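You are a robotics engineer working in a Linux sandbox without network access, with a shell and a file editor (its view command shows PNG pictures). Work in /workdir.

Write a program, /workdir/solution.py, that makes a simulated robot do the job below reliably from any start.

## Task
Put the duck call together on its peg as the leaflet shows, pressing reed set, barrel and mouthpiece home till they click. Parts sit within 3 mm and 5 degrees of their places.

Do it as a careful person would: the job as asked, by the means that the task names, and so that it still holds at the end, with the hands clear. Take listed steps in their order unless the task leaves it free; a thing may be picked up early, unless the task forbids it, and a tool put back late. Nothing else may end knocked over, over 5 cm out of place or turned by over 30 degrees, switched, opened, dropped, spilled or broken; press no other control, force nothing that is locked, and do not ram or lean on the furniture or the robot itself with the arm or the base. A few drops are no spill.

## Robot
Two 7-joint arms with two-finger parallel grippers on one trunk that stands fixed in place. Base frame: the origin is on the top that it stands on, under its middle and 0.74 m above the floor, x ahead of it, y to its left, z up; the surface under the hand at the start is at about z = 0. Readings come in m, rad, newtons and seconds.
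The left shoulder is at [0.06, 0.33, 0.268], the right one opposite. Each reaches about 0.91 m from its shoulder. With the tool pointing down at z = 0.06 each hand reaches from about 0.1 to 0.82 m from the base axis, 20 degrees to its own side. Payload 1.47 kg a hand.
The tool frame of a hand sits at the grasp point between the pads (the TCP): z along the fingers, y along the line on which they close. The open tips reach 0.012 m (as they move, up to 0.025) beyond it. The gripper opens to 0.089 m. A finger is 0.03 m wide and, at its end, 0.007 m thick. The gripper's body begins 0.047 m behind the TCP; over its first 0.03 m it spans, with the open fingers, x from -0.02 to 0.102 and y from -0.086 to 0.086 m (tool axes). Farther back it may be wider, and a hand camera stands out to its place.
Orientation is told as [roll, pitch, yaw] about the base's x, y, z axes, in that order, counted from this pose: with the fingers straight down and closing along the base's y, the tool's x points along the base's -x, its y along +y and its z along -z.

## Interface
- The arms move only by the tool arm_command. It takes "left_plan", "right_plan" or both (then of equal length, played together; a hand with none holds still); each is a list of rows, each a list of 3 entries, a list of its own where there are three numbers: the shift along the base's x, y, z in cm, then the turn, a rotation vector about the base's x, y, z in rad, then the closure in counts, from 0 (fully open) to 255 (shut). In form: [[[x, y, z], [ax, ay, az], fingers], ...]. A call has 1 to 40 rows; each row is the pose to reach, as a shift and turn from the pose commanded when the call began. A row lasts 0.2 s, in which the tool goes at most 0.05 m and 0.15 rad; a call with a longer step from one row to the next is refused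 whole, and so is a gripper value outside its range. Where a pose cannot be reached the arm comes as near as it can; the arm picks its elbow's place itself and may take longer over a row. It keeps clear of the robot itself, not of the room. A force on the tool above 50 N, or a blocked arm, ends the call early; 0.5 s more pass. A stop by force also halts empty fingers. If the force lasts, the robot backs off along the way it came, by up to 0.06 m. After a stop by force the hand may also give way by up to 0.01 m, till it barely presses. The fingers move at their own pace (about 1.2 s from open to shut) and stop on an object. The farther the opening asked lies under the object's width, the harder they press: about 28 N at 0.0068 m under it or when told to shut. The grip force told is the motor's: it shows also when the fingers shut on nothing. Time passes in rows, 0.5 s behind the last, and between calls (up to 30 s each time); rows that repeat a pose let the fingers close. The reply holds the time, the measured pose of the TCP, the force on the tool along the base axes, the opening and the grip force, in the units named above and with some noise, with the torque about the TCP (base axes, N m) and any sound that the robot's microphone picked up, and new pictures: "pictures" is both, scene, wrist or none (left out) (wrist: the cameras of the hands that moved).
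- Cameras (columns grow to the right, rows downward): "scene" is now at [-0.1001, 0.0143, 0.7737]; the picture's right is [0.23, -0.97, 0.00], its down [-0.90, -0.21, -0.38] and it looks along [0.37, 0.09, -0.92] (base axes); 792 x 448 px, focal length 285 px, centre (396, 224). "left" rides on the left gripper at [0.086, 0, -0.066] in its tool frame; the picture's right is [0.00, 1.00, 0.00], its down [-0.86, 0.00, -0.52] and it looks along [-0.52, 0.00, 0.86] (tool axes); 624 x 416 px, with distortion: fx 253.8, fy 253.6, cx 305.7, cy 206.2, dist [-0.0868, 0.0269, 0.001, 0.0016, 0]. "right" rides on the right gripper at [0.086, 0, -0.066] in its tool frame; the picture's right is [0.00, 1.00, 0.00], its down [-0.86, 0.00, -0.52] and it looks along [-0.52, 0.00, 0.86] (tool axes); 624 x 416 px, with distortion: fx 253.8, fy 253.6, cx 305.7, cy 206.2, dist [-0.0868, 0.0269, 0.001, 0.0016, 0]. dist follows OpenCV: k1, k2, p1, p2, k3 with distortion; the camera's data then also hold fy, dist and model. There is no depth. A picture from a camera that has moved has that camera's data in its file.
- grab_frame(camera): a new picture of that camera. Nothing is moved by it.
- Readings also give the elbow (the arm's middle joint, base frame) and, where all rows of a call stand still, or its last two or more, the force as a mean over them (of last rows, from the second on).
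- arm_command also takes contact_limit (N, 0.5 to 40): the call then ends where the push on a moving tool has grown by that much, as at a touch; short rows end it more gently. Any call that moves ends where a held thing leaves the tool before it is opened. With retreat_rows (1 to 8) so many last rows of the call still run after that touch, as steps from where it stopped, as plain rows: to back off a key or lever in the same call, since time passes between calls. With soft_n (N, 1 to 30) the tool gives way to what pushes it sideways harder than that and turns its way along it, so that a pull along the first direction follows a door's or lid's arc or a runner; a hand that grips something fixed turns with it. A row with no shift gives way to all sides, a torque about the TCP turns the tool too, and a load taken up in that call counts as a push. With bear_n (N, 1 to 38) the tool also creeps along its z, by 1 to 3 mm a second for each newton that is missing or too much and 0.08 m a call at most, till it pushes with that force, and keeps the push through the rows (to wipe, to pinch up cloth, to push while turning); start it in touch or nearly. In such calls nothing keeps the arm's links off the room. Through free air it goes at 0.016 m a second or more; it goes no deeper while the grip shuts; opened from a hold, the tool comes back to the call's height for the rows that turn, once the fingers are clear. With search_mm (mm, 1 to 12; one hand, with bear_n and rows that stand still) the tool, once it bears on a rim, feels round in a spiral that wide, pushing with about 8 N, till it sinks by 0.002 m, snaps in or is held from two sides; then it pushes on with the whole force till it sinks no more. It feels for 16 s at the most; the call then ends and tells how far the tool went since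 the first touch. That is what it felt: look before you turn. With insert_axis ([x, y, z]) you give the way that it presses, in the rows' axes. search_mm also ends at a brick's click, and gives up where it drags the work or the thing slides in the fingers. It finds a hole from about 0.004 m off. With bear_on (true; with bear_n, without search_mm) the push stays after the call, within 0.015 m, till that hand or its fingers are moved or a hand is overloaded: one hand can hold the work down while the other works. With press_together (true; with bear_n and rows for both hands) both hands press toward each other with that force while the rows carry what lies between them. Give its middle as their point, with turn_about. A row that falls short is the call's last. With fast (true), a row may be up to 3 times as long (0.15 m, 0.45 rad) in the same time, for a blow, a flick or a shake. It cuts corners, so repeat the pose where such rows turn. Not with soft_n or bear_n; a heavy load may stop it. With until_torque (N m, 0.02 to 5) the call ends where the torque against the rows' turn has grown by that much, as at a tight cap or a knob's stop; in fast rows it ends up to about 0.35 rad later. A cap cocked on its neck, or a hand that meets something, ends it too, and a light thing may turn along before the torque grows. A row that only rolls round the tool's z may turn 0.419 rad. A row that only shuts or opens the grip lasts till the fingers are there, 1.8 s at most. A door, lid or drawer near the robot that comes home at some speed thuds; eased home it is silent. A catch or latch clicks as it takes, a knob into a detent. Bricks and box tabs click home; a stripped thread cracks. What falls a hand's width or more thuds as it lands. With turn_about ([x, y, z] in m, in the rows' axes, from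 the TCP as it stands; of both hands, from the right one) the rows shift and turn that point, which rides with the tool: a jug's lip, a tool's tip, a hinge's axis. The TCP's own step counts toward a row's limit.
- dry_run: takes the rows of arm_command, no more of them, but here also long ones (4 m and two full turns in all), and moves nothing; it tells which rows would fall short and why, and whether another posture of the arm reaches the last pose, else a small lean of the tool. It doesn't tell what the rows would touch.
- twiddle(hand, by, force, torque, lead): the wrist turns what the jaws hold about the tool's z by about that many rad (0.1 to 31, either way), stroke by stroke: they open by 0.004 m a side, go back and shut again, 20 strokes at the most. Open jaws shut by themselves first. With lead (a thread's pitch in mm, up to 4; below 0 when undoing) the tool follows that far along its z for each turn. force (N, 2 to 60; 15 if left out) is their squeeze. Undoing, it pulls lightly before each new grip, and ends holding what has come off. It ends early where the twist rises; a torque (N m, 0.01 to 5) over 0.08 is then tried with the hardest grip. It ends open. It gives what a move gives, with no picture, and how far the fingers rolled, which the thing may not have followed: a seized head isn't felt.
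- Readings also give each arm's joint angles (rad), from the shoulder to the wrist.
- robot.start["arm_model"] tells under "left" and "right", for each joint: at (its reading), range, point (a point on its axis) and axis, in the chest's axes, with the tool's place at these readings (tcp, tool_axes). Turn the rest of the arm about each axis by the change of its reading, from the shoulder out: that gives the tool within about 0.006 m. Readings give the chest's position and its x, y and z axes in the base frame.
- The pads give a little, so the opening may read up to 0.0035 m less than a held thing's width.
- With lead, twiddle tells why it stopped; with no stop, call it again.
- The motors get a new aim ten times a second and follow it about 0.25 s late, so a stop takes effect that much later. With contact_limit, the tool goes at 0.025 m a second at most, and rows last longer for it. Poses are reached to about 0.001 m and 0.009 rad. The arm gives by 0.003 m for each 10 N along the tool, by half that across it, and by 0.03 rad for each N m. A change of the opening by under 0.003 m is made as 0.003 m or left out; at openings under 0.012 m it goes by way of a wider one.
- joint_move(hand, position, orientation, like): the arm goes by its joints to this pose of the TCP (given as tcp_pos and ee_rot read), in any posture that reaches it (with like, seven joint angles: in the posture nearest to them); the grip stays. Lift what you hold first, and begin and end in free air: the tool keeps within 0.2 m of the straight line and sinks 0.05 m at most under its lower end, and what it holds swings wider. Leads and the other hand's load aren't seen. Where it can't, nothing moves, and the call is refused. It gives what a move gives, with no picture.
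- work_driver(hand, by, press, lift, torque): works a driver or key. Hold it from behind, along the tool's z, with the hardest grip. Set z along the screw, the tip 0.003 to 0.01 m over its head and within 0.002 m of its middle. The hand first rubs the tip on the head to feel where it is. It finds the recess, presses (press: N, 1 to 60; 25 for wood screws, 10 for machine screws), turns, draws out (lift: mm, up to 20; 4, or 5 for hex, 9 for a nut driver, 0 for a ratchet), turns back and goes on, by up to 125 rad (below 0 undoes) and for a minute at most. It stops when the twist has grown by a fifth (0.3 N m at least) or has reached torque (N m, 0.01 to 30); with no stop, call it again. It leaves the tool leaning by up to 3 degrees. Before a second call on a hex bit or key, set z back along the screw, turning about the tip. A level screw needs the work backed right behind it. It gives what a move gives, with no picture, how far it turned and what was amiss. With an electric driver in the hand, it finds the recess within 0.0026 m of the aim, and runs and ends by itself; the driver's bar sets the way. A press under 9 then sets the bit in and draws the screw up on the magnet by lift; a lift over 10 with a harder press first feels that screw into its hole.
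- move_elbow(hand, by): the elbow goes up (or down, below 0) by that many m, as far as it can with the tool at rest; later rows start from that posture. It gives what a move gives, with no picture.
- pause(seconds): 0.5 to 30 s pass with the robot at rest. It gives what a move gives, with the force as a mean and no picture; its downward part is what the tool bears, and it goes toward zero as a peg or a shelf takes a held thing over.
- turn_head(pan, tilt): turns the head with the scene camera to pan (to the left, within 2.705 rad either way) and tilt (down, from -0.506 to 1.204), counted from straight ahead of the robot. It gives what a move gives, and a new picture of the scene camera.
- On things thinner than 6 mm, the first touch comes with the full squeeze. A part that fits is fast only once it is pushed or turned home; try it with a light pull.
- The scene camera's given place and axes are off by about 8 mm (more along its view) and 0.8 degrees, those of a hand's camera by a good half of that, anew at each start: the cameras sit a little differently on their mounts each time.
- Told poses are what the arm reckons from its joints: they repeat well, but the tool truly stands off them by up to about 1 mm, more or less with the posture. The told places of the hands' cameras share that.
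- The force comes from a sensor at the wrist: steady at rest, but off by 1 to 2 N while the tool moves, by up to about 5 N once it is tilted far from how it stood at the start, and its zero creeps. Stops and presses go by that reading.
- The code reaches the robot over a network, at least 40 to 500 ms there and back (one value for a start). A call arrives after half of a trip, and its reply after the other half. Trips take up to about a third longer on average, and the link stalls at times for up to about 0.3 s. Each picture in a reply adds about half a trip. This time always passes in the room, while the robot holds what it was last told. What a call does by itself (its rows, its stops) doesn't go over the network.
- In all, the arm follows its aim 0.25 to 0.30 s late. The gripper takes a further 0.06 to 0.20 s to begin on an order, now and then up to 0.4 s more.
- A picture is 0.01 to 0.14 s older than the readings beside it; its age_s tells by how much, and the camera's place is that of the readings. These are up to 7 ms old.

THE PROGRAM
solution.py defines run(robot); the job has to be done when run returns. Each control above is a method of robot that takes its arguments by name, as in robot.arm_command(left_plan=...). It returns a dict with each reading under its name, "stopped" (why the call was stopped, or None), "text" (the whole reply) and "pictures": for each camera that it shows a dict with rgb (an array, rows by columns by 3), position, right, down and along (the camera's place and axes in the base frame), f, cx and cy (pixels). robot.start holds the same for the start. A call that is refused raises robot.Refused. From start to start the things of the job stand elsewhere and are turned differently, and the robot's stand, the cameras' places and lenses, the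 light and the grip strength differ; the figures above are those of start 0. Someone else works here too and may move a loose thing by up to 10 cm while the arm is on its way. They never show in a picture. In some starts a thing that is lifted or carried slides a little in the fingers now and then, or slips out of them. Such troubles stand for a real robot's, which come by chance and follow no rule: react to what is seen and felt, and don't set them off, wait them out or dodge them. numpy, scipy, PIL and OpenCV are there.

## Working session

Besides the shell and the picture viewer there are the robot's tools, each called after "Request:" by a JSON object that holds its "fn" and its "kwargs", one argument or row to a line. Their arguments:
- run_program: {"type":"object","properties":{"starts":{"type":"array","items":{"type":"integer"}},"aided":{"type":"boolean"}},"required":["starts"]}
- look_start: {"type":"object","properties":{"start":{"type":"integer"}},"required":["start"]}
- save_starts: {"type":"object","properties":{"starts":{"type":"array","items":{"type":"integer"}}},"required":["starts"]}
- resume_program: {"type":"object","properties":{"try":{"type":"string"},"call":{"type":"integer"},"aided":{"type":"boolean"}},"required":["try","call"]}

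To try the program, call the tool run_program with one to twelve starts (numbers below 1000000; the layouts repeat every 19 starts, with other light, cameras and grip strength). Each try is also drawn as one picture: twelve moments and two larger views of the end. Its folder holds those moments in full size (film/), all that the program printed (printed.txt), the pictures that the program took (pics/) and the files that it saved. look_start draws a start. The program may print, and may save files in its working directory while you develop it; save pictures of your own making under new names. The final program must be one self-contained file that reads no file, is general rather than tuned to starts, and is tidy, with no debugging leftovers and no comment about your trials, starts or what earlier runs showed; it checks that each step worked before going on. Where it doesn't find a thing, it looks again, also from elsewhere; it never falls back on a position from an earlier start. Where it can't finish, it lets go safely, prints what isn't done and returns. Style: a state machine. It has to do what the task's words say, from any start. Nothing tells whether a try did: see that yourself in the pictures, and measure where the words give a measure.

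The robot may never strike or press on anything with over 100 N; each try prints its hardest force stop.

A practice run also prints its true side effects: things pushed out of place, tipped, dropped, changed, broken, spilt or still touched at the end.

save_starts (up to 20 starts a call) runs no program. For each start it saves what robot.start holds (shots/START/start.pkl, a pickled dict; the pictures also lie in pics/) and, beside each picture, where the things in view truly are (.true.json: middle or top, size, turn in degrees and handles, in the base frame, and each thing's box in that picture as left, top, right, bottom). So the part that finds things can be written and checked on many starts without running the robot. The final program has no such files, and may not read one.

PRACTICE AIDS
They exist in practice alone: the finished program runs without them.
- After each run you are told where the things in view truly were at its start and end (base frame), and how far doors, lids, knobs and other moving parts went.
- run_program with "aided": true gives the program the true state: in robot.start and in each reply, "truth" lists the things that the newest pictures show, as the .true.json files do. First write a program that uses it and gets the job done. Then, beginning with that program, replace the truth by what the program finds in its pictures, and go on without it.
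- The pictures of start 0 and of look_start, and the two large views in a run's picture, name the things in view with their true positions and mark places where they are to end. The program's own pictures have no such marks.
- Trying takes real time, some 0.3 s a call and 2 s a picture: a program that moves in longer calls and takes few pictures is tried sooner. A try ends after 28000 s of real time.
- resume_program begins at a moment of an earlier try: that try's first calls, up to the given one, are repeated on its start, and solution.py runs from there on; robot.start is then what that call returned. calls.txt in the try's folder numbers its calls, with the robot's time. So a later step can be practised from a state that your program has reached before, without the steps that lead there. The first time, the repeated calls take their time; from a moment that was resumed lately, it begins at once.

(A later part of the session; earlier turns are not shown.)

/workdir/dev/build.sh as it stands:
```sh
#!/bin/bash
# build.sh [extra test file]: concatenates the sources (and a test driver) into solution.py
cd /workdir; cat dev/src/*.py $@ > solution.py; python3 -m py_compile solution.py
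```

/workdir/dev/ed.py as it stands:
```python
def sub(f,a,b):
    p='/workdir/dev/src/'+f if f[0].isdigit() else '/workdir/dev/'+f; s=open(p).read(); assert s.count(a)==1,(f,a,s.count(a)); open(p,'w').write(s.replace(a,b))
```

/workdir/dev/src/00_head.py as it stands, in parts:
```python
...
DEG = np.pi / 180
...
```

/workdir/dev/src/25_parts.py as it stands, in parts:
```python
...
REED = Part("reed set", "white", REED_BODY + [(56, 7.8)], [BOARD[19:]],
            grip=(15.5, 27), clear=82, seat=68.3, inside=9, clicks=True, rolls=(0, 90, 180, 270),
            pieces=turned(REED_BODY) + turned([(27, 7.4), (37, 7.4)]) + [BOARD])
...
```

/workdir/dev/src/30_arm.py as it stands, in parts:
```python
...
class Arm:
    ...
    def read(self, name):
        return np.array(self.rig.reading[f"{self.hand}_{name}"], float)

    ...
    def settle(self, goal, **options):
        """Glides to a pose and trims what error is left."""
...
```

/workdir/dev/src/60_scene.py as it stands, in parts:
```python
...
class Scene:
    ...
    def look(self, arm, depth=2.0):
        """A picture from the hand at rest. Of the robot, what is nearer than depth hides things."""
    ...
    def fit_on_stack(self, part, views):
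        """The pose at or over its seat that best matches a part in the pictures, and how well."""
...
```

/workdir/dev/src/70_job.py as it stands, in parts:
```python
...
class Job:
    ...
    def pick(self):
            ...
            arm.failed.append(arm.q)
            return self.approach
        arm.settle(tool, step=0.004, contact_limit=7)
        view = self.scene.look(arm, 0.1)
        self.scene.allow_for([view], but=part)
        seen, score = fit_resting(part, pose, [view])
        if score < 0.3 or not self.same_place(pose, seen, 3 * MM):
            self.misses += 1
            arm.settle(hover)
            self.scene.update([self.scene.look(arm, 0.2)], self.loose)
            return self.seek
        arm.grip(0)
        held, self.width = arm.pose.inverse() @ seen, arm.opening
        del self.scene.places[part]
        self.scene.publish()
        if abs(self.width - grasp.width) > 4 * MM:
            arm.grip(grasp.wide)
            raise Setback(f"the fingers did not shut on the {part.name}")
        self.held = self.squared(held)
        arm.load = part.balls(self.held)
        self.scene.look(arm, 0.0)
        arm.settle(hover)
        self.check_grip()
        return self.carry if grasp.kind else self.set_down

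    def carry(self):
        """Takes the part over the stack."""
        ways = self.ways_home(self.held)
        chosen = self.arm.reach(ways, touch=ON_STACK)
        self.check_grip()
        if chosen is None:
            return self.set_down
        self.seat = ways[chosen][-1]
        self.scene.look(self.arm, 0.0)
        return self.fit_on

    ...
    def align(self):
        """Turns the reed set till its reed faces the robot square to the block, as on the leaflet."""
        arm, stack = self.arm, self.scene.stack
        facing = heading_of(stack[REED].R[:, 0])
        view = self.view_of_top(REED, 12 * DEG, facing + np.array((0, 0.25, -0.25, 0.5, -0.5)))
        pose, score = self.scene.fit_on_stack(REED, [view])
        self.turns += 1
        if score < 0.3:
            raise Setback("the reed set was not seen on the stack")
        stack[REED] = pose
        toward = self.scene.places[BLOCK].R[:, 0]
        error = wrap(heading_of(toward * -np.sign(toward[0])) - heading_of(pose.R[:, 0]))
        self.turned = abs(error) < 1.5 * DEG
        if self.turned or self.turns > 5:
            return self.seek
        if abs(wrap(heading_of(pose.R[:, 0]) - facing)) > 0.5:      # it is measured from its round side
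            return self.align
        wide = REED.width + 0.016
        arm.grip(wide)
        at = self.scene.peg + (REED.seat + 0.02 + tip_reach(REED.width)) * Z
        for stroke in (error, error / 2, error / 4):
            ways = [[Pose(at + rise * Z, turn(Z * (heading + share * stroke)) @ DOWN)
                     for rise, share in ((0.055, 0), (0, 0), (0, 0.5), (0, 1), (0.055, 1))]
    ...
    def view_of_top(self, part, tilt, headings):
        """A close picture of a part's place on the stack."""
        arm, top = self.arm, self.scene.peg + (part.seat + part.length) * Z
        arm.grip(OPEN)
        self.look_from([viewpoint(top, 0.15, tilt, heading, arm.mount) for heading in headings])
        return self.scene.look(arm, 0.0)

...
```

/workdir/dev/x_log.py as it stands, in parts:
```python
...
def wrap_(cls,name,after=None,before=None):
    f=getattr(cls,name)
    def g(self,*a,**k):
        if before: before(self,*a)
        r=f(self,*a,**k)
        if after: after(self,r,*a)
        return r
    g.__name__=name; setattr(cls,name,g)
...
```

```bash
cd /workdir && cat dev/src/47_mount.py dev/src/60_scene.py; cat dev/x_log.py; cat dev/brief.py; cat dev/ed.py; cat dev/show.py; cat dev/data.py
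```

```text
# ---------------------------------------------------------------- where a camera sits on its hand

# Edges of the open finger on the tool's +y side: start, end (mm), and how many points to test.
FINGER_EDGES = [((8.1, 58.1, -24), (8.2, 58.0, -13), 14), ((16.09, 51.16, -1), (16.09, 51.13, 8), 8),
                ((15.07, 49.6, 10.36), (15.07, 46.8, 10.36), 4),
                ((10, 44.37, 10.5), (-11, 44.42, 10.5), 12),
                ((-14.23, 44.35, 7), (-14.23, 44.32, -20), 16)]


def calibrate(views):
    """A camera's pose in the tool frame from the open fingers in its pictures; None if unclear."""
    points = np.vstack([np.linspace(a, b, n) for a, b, n in FINGER_EDGES]) * MM
    along = np.vstack([np.tile(unit(np.subtract(b, a)), (n, 1)) for a, b, n in FINGER_EDGES])
    points = np.vstack([points, points * (1, -1, 1)])
    along = np.vstack([along, along * (-1, 1, -1)])
    dark = -np.mean([view.rgb.mean(2) for view in views], 0)
    spread = np.r_[np.array((5, 3, 6)) * MM, np.full(3, 0.35 * DEG)]

    def mount(x):
        return nudged(NOMINAL_MOUNT, Pose(NOMINAL_MOUNT.p), x)

    def pixels_of(x, points=points):
        return views[0].pixels(mount(x).inverse()(points))

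    def normals_of(x):
        return unit(pixels_of(x, points + 1e-4 * along) - pixels_of(x))[:, ::-1] * (-1, 1)

    x = np.zeros(6)
    shifts = np.mgrid[-44:45, -44:45].reshape(2, -1).T
    offsets = []
    for pixels, normals in zip(np.split(pixels_of(x), 2), np.split(normals_of(x), 2)):
        inner, outer = (sample(dark, pixels + k * normals + shifts[:, None]) for k in (-4, 4))
        contrast = np.minimum((inner - outer) / (10 - inner - outer), 0.5).sum(1)
        offsets.append(normals @ shifts[contrast.argmax()])
    x = adjust(pixels_of, x, normals_of(x), np.concatenate(offsets), 1.0, spread, 3.0)[0]
    for reach, scale in ((8, 1.0), (4, 0.5), (2, 0.15), (2, 0.15)):
        offsets, steps = find_steps(dark, pixels_of(x), normals_of(x), reach)
        x, left = adjust(pixels_of, x, normals_of(x), offsets, ramp(steps, 3, 12), spread, scale)
    return mount(x) if np.mean((np.abs(left) < 0.7) & (steps > 5)) > 0.7 else None


# ---------------------------------------------------------------- free space

class Room:
    """The space over the bench. It counts as full except where the bench was seen through it."""

    LOW, CELL, SHAPE, CEILING = np.array((-0.3, -0.9, 0.005)), 0.01, (110, 180, 42), 0.28

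    def __init__(self):
        self.cells = self.LOW + self.CELL * np.indices(self.SHAPE).reshape(3, -1).T
        self.full = self.cells[:, 2] < self.CEILING
        self.measure()

    def carve(self, views, known):
        """Empties the cells in front of the bench, or of convex pieces that are known otherwise."""
        for view in views:
            free = np.uint8(view.colours["bench"] > 0.5) | cv2.dilate(view.paint(known), disc(5))
            free = cv2.morphologyEx(free, cv2.MORPH_OPEN, disc(2))
            _, patches, stats, _ = cv2.connectedComponentsWithStats(free)
            free &= stats[patches, cv2.CC_STAT_AREA] > 2000
            _, patches, stats, _ = cv2.connectedComponentsWithStats(1 - free)
            free |= stats[patches, cv2.CC_STAT_AREA] < 60
            free &= 1 - view.paint(finger_pieces(view.opening), view.tool)
            index = np.flatnonzero(self.full)
            local = view.camera.inverse()(self.cells[index])
            ahead = np.abs(local[:, :2]).max(1) < 1.6 * local[:, 2]
            self.full[index[ahead & (view.lookup(free, view.pixels(local)) > 0)]] = False
        self.measure()

    def measure(self):
        full = np.logical_and.accumulate(self.full.reshape(self.SHAPE), axis=2)     # nothing floats
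        self.full = full.ravel()
        self.field = (ndimage.distance_transform_edt(~full) - 0.7) * self.CELL

    def distance(self, points):
        at = ((points - self.LOW) / self.CELL).reshape(-1, 3).T
        return ndimage.map_coordinates(self.field, at, order=1, mode="nearest").reshape(points.shape[:-1])


# ---------------------------------------------------------------- what is where

BALL = unit(np.array([p for p in np.indices((3, 3, 3)).reshape(3, -1).T - 1 if p.any()], float))


def viewpoint(target, distance, tilt, heading, mount):
    """The tool's pose for its camera to look at a target, tilted from straight down."""
    R = turn(Z * heading) @ turn(Y * (angle_between(mount.axis, Z) - tilt)) @ DOWN
    return Pose(target - distance * R @ mount.axis - R @ mount.p, R)


class Scene:
    """The places of the things on the bench, kept up with the hands' cameras."""

    SURE = 0.42     # the least score at which a thing counts as found

    def __init__(self, rig):
        self.rig, self.room = rig, Room()
        self.places = {}        # fixtures and loose parts
        self.stack = {}         # parts on the peg
        self.publish()

    @property
    def peg(self):
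        return self.places[BLOCK].p * (1, 1, 0)

    def publish(self):
        """Tells the arms what is in their way."""
        obstacles = {thing.name: thing.shapes(pose) for thing, pose in self.places.items()}
        obstacles["room"] = [self.room]
        if BLOCK in self.places:
            obstacles["stack"] = [Drum(self.peg, self.peg + PEG_TOP * Z, 0.006)] + [
                shape for part, pose in self.stack.items() for shape in part.shapes(pose)]
        self.rig.obstacles = obstacles

    def robot_pieces(self):
        pieces = [shape.corners() for shape in MAST + COLUMNS]
        for arm in self.rig.arms.values():
            centres, radii = arm.model.balls(arm.q[None], np.zeros((0, 4)))
            pieces += [centre + radius * BALL for centre, radius in zip(centres[0, :12], radii)]
        return pieces

    def look(self, arm, depth=2.0):
        """A picture from the hand at rest. Of the robot, what is nearer than depth hides things."""
        self.rig.call("pause", seconds=0.5)
        picture = self.rig.robot.grab_frame(camera=arm.hand)["pictures"][arm.hand]
        view = View(picture, arm.pose, arm.opening, arm.mount)
        view.study([piece for piece in self.robot_pieces()
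                    if np.linalg.norm(piece - view.camera.p, axis=1).min() < depth])
        return view

    def in_sight(self, eye, thing, pose):
        """The share of a thing that nothing known hides from the eye."""
        spots = pose(thing.middle + np.outer((-0.45, 0, 0.45), thing.size * Z))
        rays = np.linspace(eye, spots, 40)[:-2]
        shapes = MAST + COLUMNS + [shape for name, shapes in self.rig.obstacles.items()
                                   if name not in (thing.name, "room") for shape in shapes]
        return np.mean(np.min([shape.distance(rays) for shape in shapes], (0, 1)) > 0.003)

    def level_at(self, point):
        """The height of what a thing at this point would rest on; None off the bench."""
        if not (-0.07 < point[0] < 0.75 and abs(point[1]) < 0.7):
            return None
        on_block = BLOCK in self.places and BLOCK.shapes(self.places[BLOCK])[0].distance(point) < 0
        return BLOCK_TOP if on_block else 0.0

    def allow_for(self, views, but=None):
        known = {thing: pose for thing, pose in {**self.places, **self.stack}.items() if thing is not but}
        for view in views:
            view.cover(known)

    def place(self, thing, pose):
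        if thing is BAND and pose.axis[2] < 0:      # its two ends are alike
            pose = pose @ Pose((0, 0, BAND.length), turn(X * np.pi))
        self.places[thing] = pose

    def update(self, views, things, closely=None):
        """Brings the things' places up to date; one that is gone and not seen elsewhere has none.

        Of the thing to be looked at closely, it is also asked anew which way round it rests.
        """
        for thing in [thing for thing in things if thing in self.places]:
            self.allow_for(views, but=thing)
            pose = self.places[thing]
            if max(overlap(thing, pose, view)[2] for view in views) > 0.55:
                pose, score = fit_resting(thing, pose, views)
                if thing is closely:
                    other = find(thing, views, lambda p: self.level_at(p)
                                 if np.linalg.norm((p - pose(thing.middle))[:2]) < 0.05 else None)
                    pose, score = other if other[1] > score + 0.02 else (pose, score)
                if score > self.SURE + 0.08:
                    self.place(thing, pose)
                else:
                    del self.places[thing]
        missing = [thing for thing in things if thing not in self.places]
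        while missing:
            self.allow_for(views)
            found = [(*find(thing, views, self.level_at), thing) for thing in missing]
            missing, taken = [], []
            for pose, score, thing in sorted(found, key=lambda f: -f[1]):
                if score < self.SURE:
                    break
                if any(np.linalg.norm(pose(thing.middle) - middle) < 0.03 for middle in taken):
                    missing.append(thing)
                    continue
                self.place(thing, pose)
                taken.append(pose(thing.middle))
        self.publish()

    def fit_on_stack(self, part, views):
        """The pose at or over its seat that best matches a part in the pictures, and how well."""
        shown, top = REED_HEAD if part is REED else part, part.seat + part.length
        taller = [np.maximum(pose(piece), (-1, -1, top)) for other, pose in self.stack.items()
                  for piece in other.pieces if other is not part and pose(piece)[:, 2].max() > top]
        for view in views:
            view.hidden = view.robot | (view.paint(taller) > 0)

        def colour_match(pose):
            return np.mean([overlap(shown, pose, view)[0] for view in views])

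        poses = [Pose(self.peg + (part.seat + rise) * Z, turn(Z * yaw))
                 for rise in np.arange(0, part.clear - part.seat + 0.002, 0.003)[:9]
                 for yaw in (HEADINGS if part is REED else (0,))]
        spread, reaches = (0.0007, 0.0007, 0.003, 0.02, 0.02, 0.3), np.array((2, 1, 1, 1)) * MM
        fits = [fit(shown, pose, views, Pose(pose.p), spread, reaches)
                for pose in sorted(poses, key=colour_match)[-6:]]
        return max(((pose, colour_match(pose) * (0.4 + 0.6 * support)) for pose, support in fits),
                   key=lambda f: f[1])

    def carve(self, views):
        known = [pose(piece) for thing, pose in {**self.places, **self.stack}.items()
                 for piece in thing.pieces]
        self.room.carve(views, known + [shape.corners() for shape in MAST[:3] + COLUMNS])

    def free_spots(self, near):
        """A few places on the bench with room all round, the handiest first."""
        spots = np.mgrid[0.14:0.42:0.02, -0.26:0.27:0.02, 0.02:0.03:1].reshape(3, -1).T
        room = self.rig.room_for(spots, np.zeros(len(spots)), ("bench",))
        room = np.minimum(room, self.rig.room_for(spots + 0.08 * Z, np.zeros(len(spots)), ("bench",)) - 0.03)
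        merit = np.minimum(room, 0.08) - 0.05 * np.linalg.norm(spots - near, axis=1)
        chosen = []
        for spot in spots[np.argsort(-merit)]:
            if len(chosen) < 3 and all(np.linalg.norm(spot - other) > 0.08 for other in chosen):
                chosen.append(spot)
        return chosen


# ---- development hooks
import pickle, time
np.set_printoptions(precision=1,suppress=True,linewidth=200)
TN={'insert':'call insert','reed set':'reed set','barrel':'call barrel','band':'brass band','mouthpiece':'mouthpiece'}
LOG=[]; FULL=[]; CTX={'state':None,'truth':None}
def note(*a): FULL.append(' '.join(str(x) for x in a))
def true_pose(part,T):
    t=[t for t in T or [] if t['name']==TN[part.name]]
    if not t: return None
    t=t[0]; a=(t['yaw']-90)*DEG; k=t['tilt']*DEG
    ax=np.array([np.cos(a)*np.sin(k),np.sin(a)*np.sin(k),np.cos(k)])
    if part is REED: ax[:2]*=-1
    return Pose(np.array(t['centre'])-ax*part.length/2,swing(Z,ax))
def perr(part,P):
    T=true_pose(part,CTX['truth'])
    if T is None or P is None: return '-'
    return f'd{(P(part.middle)-T((0,0,part.length/2)))*1e3} {angle_between(P.axis,T.axis)/DEG:.0f}deg'
class Spy:
    def __init__(s,r): s.r=r; s.start=r.start; s.Refused=r.Refused
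    def __getattr__(s,n):
        def f(**k):
            try: rep=getattr(s.r,n)(**k)
            except s.r.Refused as e: note('   REFUSED',n,str(e)[:150],k.get('hand'),np.round(k.get('like',0),2).tolist()); raise
            if n=='grab_frame': CTX['truth']=rep.get('truth'); CTX['pic']=rep['pictures'][k['camera']]
            if rep.get('heard'): note('   heard',rep['heard'])
            if rep.get('stopped') and 'as much as was asked' not in rep['stopped']: note('   STOP',n,rep['stopped'][:150])
            if n=='dry_run' and 'fall short' in rep['text']: note('   DRY',rep['text'][:130],np.round(CTX['job'].arm.q,2).tolist())
            return rep
        return f
def wrap_(cls,name,after=None,before=None):
    f=getattr(cls,name)
    def g(self,*a,**k):
        if before: before(self,*a)
        r=f(self,*a,**k)
        if after: after(self,r,*a)
        return r
    g.__name__=name; setattr(cls,name,g)
def on_look(sc,v,arm,*a):
    J=CTX['job']; pic={k:CTX['pic'][k] for k in('f','fy','cx','cy','dist')}; pic['png']=cv2.imencode('.png',CTX['pic']['rgb'])[1]
    pp=lambda P:None if P is None else (P.p,P.R)
    LOG.append(dict(tag=CTX['state'],part=J.part.name if len(J.home)<5 else None,hand=arm.hand,pic=pic,pose=pp(arm.pose),w=arm.opening,mount=pp(arm.mount),truth=CTX['truth'],held=pp(J.held),q={h:a.q for h,a in sc.rig.arms.items()},way=v.in_the_way,t=sc.rig.reading['time_s'],places={k.name:pp(p) for k,p in sc.places.items()},stack={k.name:pp(p) for k,p in sc.stack.items()}))
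    if J.held is not None: note('   pic',len(LOG)-1,'held err',perr(J.part,arm.pose@J.held),'w',round(arm.opening*1e3,1))
    else: note('   pic',len(LOG)-1)
def on_state(name):
    def b(J):
        CTX['state']=name; note(f"[{J.rig.reading['time_s']:.0f}s cpu{time.process_time():.0f}] {name}",J.part.name if len(J.home)<5 else '',J.arm.hand)
    return b
def on_update(sc,r,views,things,*a):
    out=[]
    for t in things:
        P=sc.places.get(t)
        if t in CTX and CTX[t] is P: continue
        CTX[t]=P; out.append(f"{t.name[:4]} {(P(t.middle)*1e3).round(0 if t in PARTS else 1)} z{P.axis[2]:.1f} {perr(t,P) if t in PARTS else ''}" if P else t.name[:4]+' ?')
    note('   update',' | '.join(out))
def on_nudge(arm,r,shift):
    J=CTX['job']
    if J.seat is not None: note('     nudge',np.array(shift)*1e3,'at',(arm.pose.p-J.seat.p)*1e3,'F',arm.force)
for n in [n for n in 'survey sight_peg seek approach pick carry fit_on check press align set_down recover leave inspect'.split() if hasattr(Job,n)]: wrap_(Job,n,before=on_state(n))
wrap_(Scene,'look',on_look); wrap_(Scene,'update',on_update); wrap_(Arm,'nudge',on_nudge)
wrap_(Scene,'fit_on_stack',lambda sc,r,part,*a:note('   on stack',f'{(r[0].p-sc.peg-part.seat*Z)*1e3} tilt {angle_between(r[0].axis,Z)/DEG:.1f} yaw {heading_of(r[0].R[:,0])/DEG:.1f}',round(r[1],2),perr(part,r[0]),[(t['centre'],t['yaw'],t['tilt']) for t in CTX['truth'] or [] if t['name']==TN[part.name]]))
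wrap_(Job,'pick',before=lambda J:note('   grasp',J.grasp.kind and (round(J.grasp.kind[0]/DEG),J.grasp.kind[1]),'wide',round(J.grasp.wide*1e3),'cost',round(J.grasp.cost,1)))
_print=print
def print(*a): note('!!',*a); _print(*a)
def run(robot):
    J=CTX['job']=Job(Spy(robot))
    try: J.run()
    finally:
        pickle.dump(dict(log=LOG,full=np.packbits(J.scene.room.full)),open('log.pkl','wb')); open('full.txt','w').write('\n'.join(FULL)+'\n')
# brief.py runprefix : one compact line per part and run
import sys,glob,re
for d in sorted(glob.glob(f'/workdir/runs/{sys.argv[1]}*'),key=lambda d:(d.split('_')[0],int(d.split('start')[-1]))):
    try: T=open(d+'/full.txt').read().split('\n')
    except OSError: print(d,'no log'); continue
    out=d.split('/')[-1]; part=None; pic=''
    for l in T:
        l=re.sub(r' +',' ',l).replace('[ ','[').replace(' ]',']').strip()
        m=re.match(r'\[(\d+)s cpu\d+\] (\w+) (.*) ?(left|right)',l)
        if m:
            st=m[2]
            if m[3]!=part and st!='align': part=m[3]; out+='\n  '+part[:4]+':'
            if st not in('seek','approach','carry','check','sight_peg','survey'): out+=' '+st+(m[4][0].upper() if st=='pick' else '')
        elif l.startswith('pic'):
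            pic=l.split()[1]
            if 'held' in l and st!='pick': out+=' #'+pic+' '+l.split('err')[1].strip()
        elif l.startswith('grasp'): out+=' g'+l[6:].split(' cost')[0].replace(' wide ','/')
        elif l.startswith('heard'): out+=' *'+l[6:]
        elif l.startswith('on stack'): out+=' #'+pic+' on'+(re.sub(r'on stack (\[.*?\]) tilt (\S+) yaw (\S+) (\S+) d(\[.*?\]).*',r'\1t\2 s\4 e\5',l) if 'None' not in l else ' None')
        elif l.startswith(('!!','STOP','REF','DRY','slid')): out+=' <'+l[:70]+'>'
        elif l.startswith('update') and part and (part[:4]+' ?') in l: out+=' lost#'+pic
    print(out)
def sub(f,a,b):
    p='/workdir/dev/src/'+f if f[0].isdigit() else '/workdir/dev/'+f; s=open(p).read(); assert s.count(a)==1,(f,a,s.count(a)); open(p,'w').write(s.replace(a,b))
# show.py [z<half>] run idx... [run idx...] : pictures with believed outlines
from data import *
P={p.name:p for p in PARTS+(BLOCK,SOCKET)}; ims=[]; half=None; draw=True
for a in sys.argv[1:]:
    if a[0]=='z': half=int(a[1:]); continue
    if a=='plain': draw=False; continue
    if '_' in a: L=loadrun(a)['log']; run=a; continue
    i=int(a); e=L[i]; v=studied(e); im=(255*(e['pic']['rgb']/255)**0.7).astype(np.uint8); S,o=1,np.zeros(2)
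    B={**{k:Pose(*p) for k,p in {**e['places'],**e['stack']}.items()}}
    if e['held']: B[e['part']]=v.tool@e['held']
    if half:
        k='reed set' if e['tag']=='align' else e['part']; S=200/half
        im,o=zoom(e['pic']['rgb'],v.project(B[k](P[k].middle)),half,S)
    for k,p in B.items():
        if draw and v.camera.inverse()(p.p)[2]>0.02:
            try: dots(im,v.project(p(outline(v,P[k],p,6)[0])),S,o)
            except Exception as x: pass
    cv2.putText(im,f"{run} {i} {e['tag']} {e['part']} {e['hand'][0]}",(5,15),0,0.5,(255,255,0)); ims.append(im)
sheet(ims,3 if half else 2)
import sys,glob,pickle,os; sys.path.insert(0,'/workdir/dev')
for f in sorted(glob.glob('/workdir/dev/src/*.py')): exec(compile(open(f).read(),f,'exec'))
np.set_printoptions(precision=3,suppress=True,linewidth=200)
TN={'insert':'call insert','reed set':'reed set','barrel':'call barrel','band':'brass band','mouthpiece':'mouthpiece'}
def ba_mount(x): return Pose(NOMINAL_MOUNT.p+x[:3]*MM,turn(x[3:6]*DEG)@NOMINAL_MOUNT.R)
def true_pose(part,T):
    t=[t for t in T if t['name']==TN[part.name]]
    if not t: return None
    t=t[0]; a=(t['yaw']-90)*DEG; k=t['tilt']*DEG
    ax=np.array([np.cos(a)*np.sin(k),np.sin(a)*np.sin(k),np.cos(k)])
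    if part is REED: ax[:2]*=-1
    R=swing(Z,ax)
    if part is REED and abs(ax[2])<0.5: R=np.c_[unit(Z-ax*ax[2]),np.cross(ax,unit(Z-ax*ax[2])),ax]
    return Pose(np.array(t['centre'])-ax*part.length/2,R)
def load006(s):
    L=pickle.load(open(f'/workdir/runs/006_start{s}/log.pkl','rb')); R=pickle.load(open(f'/workdir/runs/006_start{s}/ba.pkl','rb'))
    for e in L: e['mount']=ba_mount(R[e['hand'],'tcp'])
    return L
def view_of(e,mount=None): return View(e['pic'],Pose(*e['pose']),e['w'],mount or e['mount'])
def dots(im,uv,S,o=(0,0),c=(255,0,255)):
    for q in uv: cv2.circle(im,tuple(np.round((q-o+.5)*S-.5).astype(int).tolist()),1,c,-1)
def zoom(rgb,c,half,S):
    o=np.round(c).astype(int)-half; o=np.clip(o,-250,[800,600]); im=cv2.copyMakeBorder(rgb,400,400,400,400,cv2.BORDER_CONSTANT)[o[1]+400:o[1]+400+2*half,o[0]+400:o[0]+400+2*half]
    return cv2.resize((255*(np.clip(im,0,255)/255)**0.75).astype(np.uint8),None,fx=S,fy=S,interpolation=cv2.INTER_CUBIC),o
def sheet(ims,cols,path='/workdir/view/a.png'):
    ims=list(ims)+[0*ims[0]]*(-len(ims)%cols); cv2.imwrite(path,np.vstack([np.hstack(ims[i:i+cols]) for i in range(0,len(ims),cols)])[:,:,::-1])
def loadrun(name):
    d=glob.glob(f'/workdir/runs/{name}*')[0]; D=pickle.load(open(d+'/log.pkl','rb'))
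    for e in D['log']:
        e['pic']['rgb']=cv2.imdecode(e['pic']['png'],1); e['mount']=Pose(*e['mount'])
        e['held']=e['held'] and Pose(*e['held'])
    return D
def studied(e,mount=None):
    v=view_of(e,mount); v.study(e['way']); return v
ALL={p.name:p for p in PARTS+(BLOCK,SOCKET)}
def job_at(run,i,D=None):
    import mock,types
    D=D or loadrun(run); e=D['log'][i]; S=types.SimpleNamespace(**globals())
    J=Job(mock.Mock(int(run.split('start')[1])%19,S)); sc=J.scene
    sc.room.full=np.unpackbits(D['full'])[:len(sc.room.full)]>0; sc.room.measure()
    sc.places={ALL[k]:Pose(*p) for k,p in e['places'].items()}; sc.stack={ALL[k]:Pose(*p) for k,p in e['stack'].items()}; sc.publish()
    J.home=[p for p in PARTS[:PARTS.index(ALL[e['part']])]]
    for h,a in J.rig.arms.items(): J.rig.reading=J.rig.robot.set(h,e['q'][h] if 'q' in e else a.parked())
    return J
```

```bash
cd /workdir/dev && python3 - <<'E'
from ed import sub
sub('70_job.py','''        view = self.view_of_top(REED, 12 * DEG, facing + np.array((0, 0.25, -0.25, 0.5, -0.5)))
        pose, score = self.scene.fit_on_stack(REED, [view])
''','''        views = [self.view_of_top(REED, 28 * DEG, facing + side * np.array((0.35, 0.15, 0.6)))
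                 for side in (-1, 1)]
        pose, score = self.scene.fit_on_stack(REED, views)
''')
sub('70_job.py','''        self.turned = abs(error) < 1.5 * DEG
        if self.turned or self.turns > 5:
''','''        self.turned = abs(error) < 4 * DEG
        if abs(error) < 2 * DEG or self.turns > 5:
''')
sub('70_job.py','''        self.scene.look(arm, 0.0)
        arm.settle(hover)
''','''        arm.settle(hover)
''')
sub('70_job.py','''        self.scene.look(self.arm, 0.0)
        return self.fit_on''','''        return self.fit_on''')
sub('30_arm.py','''    @property
    def other(self):''','''    @property
    def torque(self):
        return self.read("wrist_torque")

    @property
    def other(self):''')
sub('x_log.py',"""'F',arm.force)""","""'F',arm.force,'T',arm.torque*1e3)""")
sub('x_log.py',"""_print=print""","""wrap_(Job,'fit_on',before=lambda J:J.scene.look(J.arm,0.0))
_print=print""")
E
grep -n "view_of_top" -A6 src/70_job.py | head -40; sed -n 1,200p /workdir/runs/024_start6/full.txt | grep -n "band" | head
```

```text
230:        views = [self.view_of_top(REED, 28 * DEG, facing + side * np.array((0.35, 0.15, 0.6)))
231-                 for side in (-1, 1)]
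232-        pose, score = self.scene.fit_on_stack(REED, views)
233-        self.turns += 1
234-        if score < 0.3:
235-            raise Setback("the reed set was not seen on the stack")
236-        stack[REED] = pose
--
390:    def view_of_top(self, part, tilt, headings):
391-        """A close picture of a part's place on the stack."""
392-        arm, top = self.arm, self.scene.peg + (part.seat + part.length) * Z
393-        arm.grip(OPEN)
394-        self.look_from([viewpoint(top, 0.15, tilt, heading, arm.mount) for heading in headings])
395-        return self.scene.look(arm, 0.0)
396-
--
401:            views.append(self.view_of_top(part, 45 * DEG, headings))
402-            pose, score = self.scene.fit_on_stack(part, views)
403-            if score > 0.5 and self.is_down(part, pose):
404-                break
405-            headings = headings[np.abs(wrap(headings - heading_of(views[-1].camera.axis))) > 0.8]
406-        return pose if score > 0.3 else None
407-
9:   update inse [160. 129.  31.] z1.0 d[-0.7 -0.1 -0.5] 0deg | reed [58. 88.  8.] z0.0 d[ 0.1 -0.3 -0.2] 1deg | barr [271. 252.  16.] z-0.0 d[-0.1 -0.3  0.2] 0deg | band [ 215. -111.    6.] z1.0 d[-0.3 -0.  -0. ] 0deg | mout [118.  17.  14.] z1.0 d[-0.  -0.3 -0. ] 0deg
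15:   update peg  [199.6   9.4   9. ] z1.0  | sock [260.6 140.1  10. ] z1.0  | inse [161. 129.  32.] z1.0 d[-0.4  0.4 -0.5] 0deg | reed [58. 88.  8.] z-0.0 d[-0.   0.4 -0.2] 0deg | band [ 215. -111.    6.] z1.0 d[ 0.3  0.3 -0. ] 0deg | mout [118.  17.  14.] z1.0 d[ 0.5  0.1 -0. ] 0deg
42:   update reed [58. 88.  8.] z-0.0 d[ 0.4  0.4 -0.2] 0deg | band [ 214. -110.    6.] z1.0 d[-0.8  0.9 -0. ] 0deg | mout [118.  18.  14.] z1.0 d[-0.1  0.7 -0. ] 0deg
74:   update reed [139. 109.   8.] z-0.0 d[-0.3  0.4 -0.2] 0deg | barr [271. 252.  16.] z-0.0 d[0.1 0.1 0.2] 1deg | band [ 215. -110.    6.] z1.0 d[-0.4  0.6 -0. ] 0deg | mout [117.  17.  14.] z1.0 d[-0.6  0.   0. ] 0deg
77:   update reed [140. 109.   8.] z0.0 d[ 1.1 -0.4 -0.2] 1deg | barr [272. 253.  16.] z-0.0 d[0.7 0.7 0.2] 1deg | band [ 215. -111.    6.] z1.0 d[ 0.1  0.1 -0. ] 0deg | mout [118.  17.  14.] z1.0 d[0.1 0.3 0. ] 0deg
175:[626s cpu34] seek band right
176:[626s cpu34] approach band right
178:   update band [ 215. -111.    6.] z1.0 d[ 0.   0.1 -0. ] 0deg | mout [118.  17.  14.] z1.0 d[ 0.4 -0.4  0. ] 0deg
180:[644s cpu37] pick band left
183:[661s cpu37] carry band left
```

```bash
cd /workdir && sh dev/build.sh dev/x_log.py
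```

```text
(no output)
```

Request:
{"fn": "run_program", "kwargs": {
  "starts": [9,10,11,12,13,14],
  "aided": true
}}

```text
start 9: the program ran to its end; ended at 566 s after 399 calls; force stops 0; side effects: none; picture: runs/025_start9/film.png
truly, at the start (base frame, m): call insert middle [0.326, -0.07, 0.032], turned -104.0 degrees; brass band middle [0.216, -0.331, 0.006], turned -81.0 degrees; reed set middle [0.173, -0.101, 0.008], turned 49.0 degrees; call barrel middle [0.22, -0.212, 0.016], turned 13.0 degrees; mouthpiece middle [0.269, 0.043, 0.014], turned 77.0 degrees; leaflet middle [0.49, -0.014, 0.133], turned -90.0 degrees
truly, at the end (base frame, m): call insert middle [0.25, -0.09, 0.05], turned -65.0 degrees; brass band middle [0.25, -0.09, 0.12], turned -70.0 degrees; call barrel middle [0.25, -0.09, 0.1], turned -35.0 degrees; mouthpiece middle [0.25, -0.09, 0.14], turned 102.0 degrees; pump cover middle [0.27, 0.51, 0.139], turned -90.0 degrees; leaflet middle [0.19, -0.861, 0.133], turned 0.0 degrees; scrap tray middle [0.32, 0.71, 0.011], turned -90.0 degrees; leaflet middle [0.539, 0.51, 0.133], turned -90.0 degrees
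The duck call is together.

start 10: the program ran to its end; ended at 771 s after 528 calls; force stops 0; side effects: none; picture: runs/025_start10/film.png
truly, at the start (base frame, m): call insert middle [0.312, -0.106, 0.032], turned -176.0 degrees; brass band middle [0.229, -0.083, 0.006], turned 86.0 degrees; reed set middle [0.188, -0.018, 0.008], turned -35.0 degrees; call barrel middle [0.213, 0.173, 0.016], turned 89.0 degrees; mouthpiece middle [0.08, 0.124, 0.014], turned 71.0 degrees; leaflet middle [0.541, -0.008, 0.133], turned -81.0 degrees; new impeller middle [0.23, 0.44, 0.012], turned -90.0 degrees
truly, at the end (base frame, m): call insert middle [0.25, 0.009, 0.05], turned 135.0 degrees; brass band middle [0.25, 0.01, 0.12], turned 124.0 degrees; reed set middle [0.25, 0.009, 0.096], turned -90.0 degrees; call barrel middle [0.25, 0.009, 0.1], turned -97.0 degrees; mouthpiece middle [0.25, 0.01, 0.14], turned 36.0 degrees; pump cover middle [0.27, 0.61, 0.139], turned -90.0 degrees; leaflet middle [0.19, -0.761, 0.133], turned 0.0 degrees; leaflet middle [0.539, 0.61, 0.133], turned -90.0 degrees; scrap tray middle [0.32, 0.81, 0.011], turned -90.0 degrees
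pick: a move was stopped: stopped in row 3 (left hand): the held thing left the tool; the commanded pose is now the measured one
carry: a move was stopped: stopped (left hand): the held thing left the tool; the commanded pose is now the measured one
pick: a move was stopped: stopped in row 1 (left hand): the held thing left the tool; the commanded pose is now the measured one
The duck call is together.

start 11: the program ran to its end; ended at 643 s after 452 calls; force stops 0; side effects: none; picture: runs/025_start11/film.png
truly, at the start (base frame, m): call insert middle [0.176, 0.201, 0.032], turned -162.0 degrees; brass band middle [0.126, -0.01, 0.006], turned -96.0 degrees; reed set middle [0.212, 0.024, 0.008], turned -103.0 degrees; call barrel middle [0.31, -0.21, 0.016], turned 130.0 degrees; mouthpiece middle [0.204, -0.108, 0.014], turned -167.0 degrees; leaflet middle [0.496, -0.02, 0.133], turned -84.0 degrees
truly, at the end (base frame, m): call insert middle [0.25, -0.04, 0.05], turned -123.0 degrees; brass band middle [0.249, -0.04, 0.12], turned -88.0 degrees; call barrel middle [0.25, -0.04, 0.1], turned 13.0 degrees; mouthpiece middle [0.25, -0.04, 0.14], turned -180.0 degrees; pump cover middle [0.27, 0.56, 0.139], turned -90.0 degrees; leaflet middle [0.19, -0.811, 0.133], turned 0.0 degrees; scrap tray middle [0.32, 0.76, 0.011], turned -90.0 degrees; leaflet middle [0.539, 0.56, 0.133], turned -90.0 degrees
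pick: a move was stopped: stopped in row 3 (right hand): the held thing left the tool; the commanded pose is now the measured one
set_down: the reed set slipped in or out of the fingers
The duck call is together.

start 12: the program ran to its end; ended at 939 s after 682 calls; force stops 0; side effects: none; picture: runs/025_start12/film.png
truly, at the start (base frame, m): call insert middle [0.296, -0.187, 0.032], turned 161.0 degrees; brass band middle [0.225, -0.172, 0.006], turned -158.0 degrees; reed set middle [0.09, 0.034, 0.008], turned -64.0 degrees; call barrel middle [0.119, -0.046, 0.016], turned 62.0 degrees; mouthpiece middle [0.259, 0.042, 0.014], turned 170.0 degrees; leaflet middle [0.523, -0.162, 0.133], turned -106.0 degrees
truly, at the end (base frame, m): call insert middle [0.25, -0.041, 0.05], turned -144.0 degrees; brass band middle [0.25, -0.04, 0.12], turned 170.0 degrees; reed set middle [0.25, -0.041, 0.096], turned -90.0 degrees; call barrel middle [0.25, -0.041, 0.1], turned 111.0 degrees; mouthpiece middle [0.25, -0.04, 0.14], turned 175.0 degrees; pump cover middle [0.27, 0.56, 0.139], turned -90.0 degrees; leaflet middle [0.19, -0.811, 0.133], turned 0.0 degrees; scrap tray middle [0.32, 0.76, 0.011], turned -90.0 degrees; leaflet middle [0.539, 0.56, 0.133], turned -90.0 degrees
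carry: a move was stopped: stopped (left hand): the held thing left the tool; the commanded pose is now the measured one
carry: a move was stopped: stopped (left hand): the held thing left the tool; the commanded pose is now the measured one
pick: a move was stopped: stopped in row 5 (left hand): the held thing left the tool; the commanded pose is now the measured one
The duck call is together.

start 13: the program ran to its end; ended at 757 s after 503 calls; force stops 0; side effects: none; picture: runs/025_start13/film.png
truly, at the start (base frame, m): call insert middle [0.192, 0.087, 0.032], turned 149.0 degrees; brass band middle [0.032, 0.143, 0.006], turned 52.0 degrees; reed set middle [0.267, -0.016, 0.008], turned 59.0 degrees; call barrel middle [0.153, 0.197, 0.016], turned -167.0 degrees; mouthpiece middle [0.217, 0.286, 0.014], turned -108.0 degrees; leaflet middle [0.501, 0.123, 0.133], turned -101.0 degrees; pump cover middle [0.27, 0.76, 0.139], turned -90.0 degrees; new impeller middle [0.23, 0.59, 0.012], turned -90.0 degrees; leaflet middle [0.539, 0.76, 0.133], turned -90.0 degrees
truly, at the end (base frame, m): call insert middle [0.25, 0.16, 0.05], turned 46.0 degrees; brass band middle [0.249, 0.159, 0.12], turned 77.0 degrees; reed set middle [0.25, 0.16, 0.096], turned -90.0 degrees; call barrel middle [0.25, 0.16, 0.1], turned 143.0 degrees; mouthpiece middle [0.25, 0.16, 0.14], turned -43.0 degrees; pump cover middle [0.27, 0.76, 0.139], turned -90.0 degrees; leaflet middle [0.539, 0.76, 0.133], turned -90.0 degrees; leaflet middle [0.19, -0.611, 0.133], turned 0.0 degrees; new impeller middle [0.23, 0.59, 0.012], turned -90.0 degrees; scrap tray middle [0.32, 0.96, 0.011], turned -90.0 degrees
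The duck call is together.

start 14: the program ran to its end; ended at 677 s after 440 calls; force stops 0; side effects: none; picture: runs/025_start14/film.png
truly, at the start (base frame, m): call insert middle [0.308, 0.113, 0.032], turned 119.0 degrees; brass band middle [0.379, -0.025, 0.006], turned -174.0 degrees; reed set middle [0.201, 0.104, 0.008], turned -102.0 degrees; call barrel middle [0.236, -0.175, 0.016], turned -103.0 degrees; mouthpiece middle [0.101, 0.038, 0.014], turned 167.0 degrees; leaflet middle [0.563, -0.075, 0.133], turned -89.0 degrees; new impeller middle [0.23, 0.34, 0.012], turned -90.0 degrees; pump cover middle [0.27, 0.51, 0.139], turned -90.0 degrees; leaflet middle [0.539, 0.51, 0.133], turned -90.0 degrees
truly, at the end (base frame, m): call insert middle [0.25, -0.09, 0.05], turned -147.0 degrees; brass band middle [0.25, -0.09, 0.12], turned 174.0 degrees; call barrel middle [0.25, -0.09, 0.1], turned 93.0 degrees; mouthpiece middle [0.25, -0.09, 0.14], turned 153.0 degrees; pump cover middle [0.27, 0.51, 0.139], turned -90.0 degrees; scrap tray middle [0.32, 0.71, 0.011], turned -90.0 degrees; leaflet middle [0.19, -0.861, 0.133], turned 0.0 degrees; leaflet middle [0.539, 0.51, 0.133], turned -90.0 degrees
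approach: no way to take the reed set was found
pick: a move was stopped: stopped in row 4 (right hand): the held thing left the tool; the commanded pose is now the measured one
approach: no way to take the reed set was found
approach: no way to take the reed set was found
The duck call is together.
```

```bash
cd /workdir/dev && python3 brief.py 025 | cut -c1-330
```

```text
025_start9
  inse: g(0, 1)/51 pickL #12 d[-0.7 -0.9 -0.4] 0deg w 28.4 fit_on #13 on[-0.1 0.9 0.2]t0.6 s0.74 e[-0.8 0.5 -0.3]
  reed: g(80, -1)/38 pickR #16 d[-0.3 -0.3 0.4] 0deg w 15.6 fit_on *snap #17 on[-0. -0. -0.5]t0.3 s0.51 e[0.5 -0.3 -0.2] align #19 on[-0.1 -0.1 -0.6]t0.3 s0.65 e[0.3 -0.1 -0.3] align #21 on[0.1 -0. -1.1]t0.1 s0.67 e[-0.5 0.8 -0.8]
  barr: g(75, 1)/54 pickL #24 d[-0.9 -1.8 2.1] 2deg w 33.6 fit_on *snap #25 on[0.1 0.4 4.6]t2.4 s0.79 e[-1.1 0.6 3.6] #26 on[-0.2 0.5 2.2]t1.2 s0.78 e[-0.3 0. 1.2]
  band: g(0, 1)/57 pickL #29 d[0.2 0.2 -0.1] 0deg w 34.0 fit_on #30 on[-0.3 0.5 2.2]t1.0 s0.77 e[-0.6 -0.5 1.2]
  mout: g(12, 1)/54 pickL #33 d[-0.2 -0.1 -0.2] 0deg w 32.0 fit_on *snap #34 on[-1.2 0. 1.4]t0.5 s0.81 e[-1.7 -0.1 1.4]
  : leave <!! The duck call is together.>
025_start10
  inse: g(0, 1)/51 pickL #12 d[-0.2 -0.6 -0.] 0deg w 29.6 fit_on #13 on[0.2 1.1 -1.4]t1.6 s0.69 e[-0.1 -1.1 -1.9]
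  reed: g(90, -1)/24 pickL set_down g(80, 1)/38 pickL <STOP arm_command stopped in row 3 (left hand): the held thing left the> <!! pick: a move was stopped: stopped in row 3 (left hand): the held th> recover g(80, 1)/38 pickL #23 d[0.4 -0.4 -0.3] 0deg w 15.6 fit_on *snap #24 on[0.1 0. -1.1]t0.3 s0.69 e[-0. -1.5 -0.8] align #26 o
  barr: g(65, 1)/54 pickL <STOP joint_move stopped (left hand): the held thing left the tool; the> <!! carry: a move was stopped: stopped (left hand): the held thing left> recover g(75, 1)/54 pickR #34 d[0.4 0.3 0.3] 0deg w 34.0 fit_on *snap #35 on[-0.3 -0.7 2.4]t0.5 s0.72 e[-0.7 -0.4 2.4]
  band: g(0, 1)/57 pickL <STOP arm_command stopped in row 1 (left hand): the held thing left the> <!! pick: a move was stopped: stopped in row 1 (left hand): the held th> recover g(0, 1)/57 pickL #41 d[-0.1 0.7 0.2] 0deg w 34.0 fit_on #42 on[0.9 0.6 -0.4]t1.6 s0.74 e[-0.2 0.2 -0.4]
  mout: g(0, 1)/54 pickR #45 d[-0.4 0.3 0.3] 0deg w 33.3 fit_on *snap #46 on[-0.2 -0.2 0.5]t0.0 s0.86 e[-0.5 -0.7 0.5]
  : leave <!! The duck call is together.>
025_start11
  inse: g(0, 1)/51 pickR #12 d[0.7 -0.3 0.5] 0deg w 29.6 fit_on #13 on[0.2 -0.1 -0.4]t1.6 s0.65 e[-0.2 -0. -0.9]
  reed: gNone/78 pickR <STOP arm_command stopped in row 3 (right hand): the held thing left th> <!! pick: a move was stopped: stopped in row 3 (right hand): the held t> recover set_down <!! set_down: the reed set slipped in or out of the fingers> recover g(90, 1)/38 pickR #19 d[-0.3 0.1 0.2] 0deg w 15.1 fit_on *snap #20 on[0. 0.
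  barr: g(80, 1)/54 pickR #27 d[-0.2 -0.1 1.] 0deg w 33.6 fit_on *snap #28 on[-0.3 -0.4 2.1]t0.2 s0.78 e[0.7 -0.8 1.1]
  band: g(12, -1)/57 pickR #31 d[-0.3 0.1 -0.] 0deg w 33.1 fit_on #32 on[0.2 -0.9 -1.]t0.3 s0.76 e[-0.8 -0.1 -1.]
  mout: g(0, 1)/54 pickL #35 d[0.3 -0.7 0.6] 0deg w 33.1 fit_on *snap #36 on[-0.7 -0.3 0.3]t0.4 s0.83 e[-0.7 -0.5 0.3]
  : leave <!! The duck call is together.>
025_start12
  inse: g(0, 1)/51 pickL g(0, 1)/51 pickL #15 d[-0.8 0.8 0.7] 0deg w 28.4 fit_on #16 on[-0.3 1.1 -0.1]t0.4 s0.78 e[-0.9 1. -0.6]
  reed: g(75, 1)/38 pickR #19 d[0.1 -1.3 -0.2] 0deg w 15.7 fit_on *snap #20 on[0.1 -0. -1.]t0.4 s0.57 e[0.6 0.2 -0.7] align #22 on[0.2 -0.2 -0.2]t0.5 s0.55 e[0.8 -0.2 0.1] align #24 on[0.1 -0. -1.8]t0.2 s0.6 e[-0.4 0.1 -1.5]
  barr: g(65, 1)/54 pickL #27 d[0. -0.6 1.8] 1deg w 33.9 fit_on *snap #28 on[0.2 1.8 1.1]t0.8 s0.79 e[-0.8 1.6 0.1]
  band: g(0, 1)/57 pickL #31 d[-0.4 0.9 -0.4] 0deg w 34.5 fit_on set_down g(0, 1)/57 pickL *thud <STOP joint_move stopped (left hand): the held thing left the tool; the> <!! carry: a move was stopped: stopped (left hand): the held thing left> recover g(0, 1)/57 pickL <STOP joint_move stopped (left hand): the held thing left the 
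  mout: g(0, 1)/54 pickL <STOP arm_command stopped in row 5 (left hand): the held thing left the> <!! pick: a move was stopped: stopped in row 5 (left hand): the held th> recover g(0, 1)/40 pickR #52 d[-0.5 0.6 -0.3] 0deg w 32.8 fit_on *snap #53 on[-0.6 0.7 1.9]t1.4 s0.86 e[-1.3 1.1 1.9]
  : leave <!! The duck call is together.>
025_start13
  inse: g(0, 1)/51 pickR g(0, 1)/51 pickR #15 d[0.5 -0.6 -0.1] 0deg w 28.9 fit_on #16 on[-0.4 0.3 -0.6]t0.5 s0.76 e[0.1 -0.4 -1.1]
  reed: g(80, 1)/38 pickL #19 d[-0.2 1.1 -1.] 3deg w 15.6 fit_on *snap #20 on[0.1 0.4 0.2]t1.4 s0.45 e[-0.3 0.4 0.5] #21 on[0.1 0.4 -0.2]t1.4 s0.47 e[-0.5 0.4 0.1] #22 on[0.1 0.3 -0.]t1.3 s0.49 e[-0.5 0.4 0.2] align #24 on[0.1 0.5 0.3]t1.2 s0.68 e[-0.4 0.5 0.6] align #26 on[0.2 0. -1.4]t0.3 s0.66 e[-0.4 -0.6 -1.1]
  barr: <REFUSED joint_move it found no way there; nothing moved right [1.38, 0> <REFUSED joint_move it found no way there; nothing moved right [1.94, 0> <REFUSED joint_move it found no way there; nothing moved right [0.82, 0> <REFUSED joint_move it found no way there; nothing moved right [1.38, 0> <REFUSED joint_move it found n
  band: g(0, 1)/57 pickR #36 d[-0.1 0.3 -0.8] 0deg w 32.8 fit_on #37 on[0.1 -0.5 -0.5]t0.8 s0.74 e[0.4 -0.2 -0.5]
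  mout: g(0, 1)/54 pickR #40 d[-0.9 -0.5 0.2] 0deg w 32.0 fit_on *snap #41 on[-0.9 0.2 0.5]t0.4 s0.82 e[-1.5 -0.3 0.5]
  : leave <!! The duck call is together.>
025_start14
  inse: g(0, 1)/51 pickL #12 d[0.6 -0.3 -0.4] 0deg w 28.8 fit_on #13 on[0.2 1.3 0.1]t1.3 s0.67 e[0.1 -0.6 -0.4]
  reed: <!! approach: no way to take the reed set was found> recover g(80, 1)/38 pickR <STOP arm_command stopped in row 4 (right hand): the held thing left th> <!! pick: a move was stopped: stopped in row 4 (right hand): the held t> recover <!! approach: no way to take the reed set was found> recover <!! approach: no way to take
  barr: g(55, 1)/40 pickL #32 d[0.2 -0.1 0.5] 1deg w 34.0 fit_on *snap #33 on[0.3 0.2 2.8]t0.8 s0.79 e[-0.1 0.4 2.8] #34 on[0.2 0.9 1.4]t1.1 s0.76 e[-0.1 0.1 1.4]
  band: g(0, 1)/57 pickL #37 d[-0.9 -1.1 -0.3] 0deg w 34.5 fit_on #38 on[-0.3 -0.3 0.4]t0.8 s0.8 e[0.5 -0.5 0.4]
  mout: g(12, -1)/54 pickR #41 d[0.8 0. 0.5] 0deg w 32.5 fit_on *snap #42 on[0.4 0.5 0.7]t0.4 s0.84 e[0.4 0.4 0.7]
  : leave <!! The duck call is together.>
```

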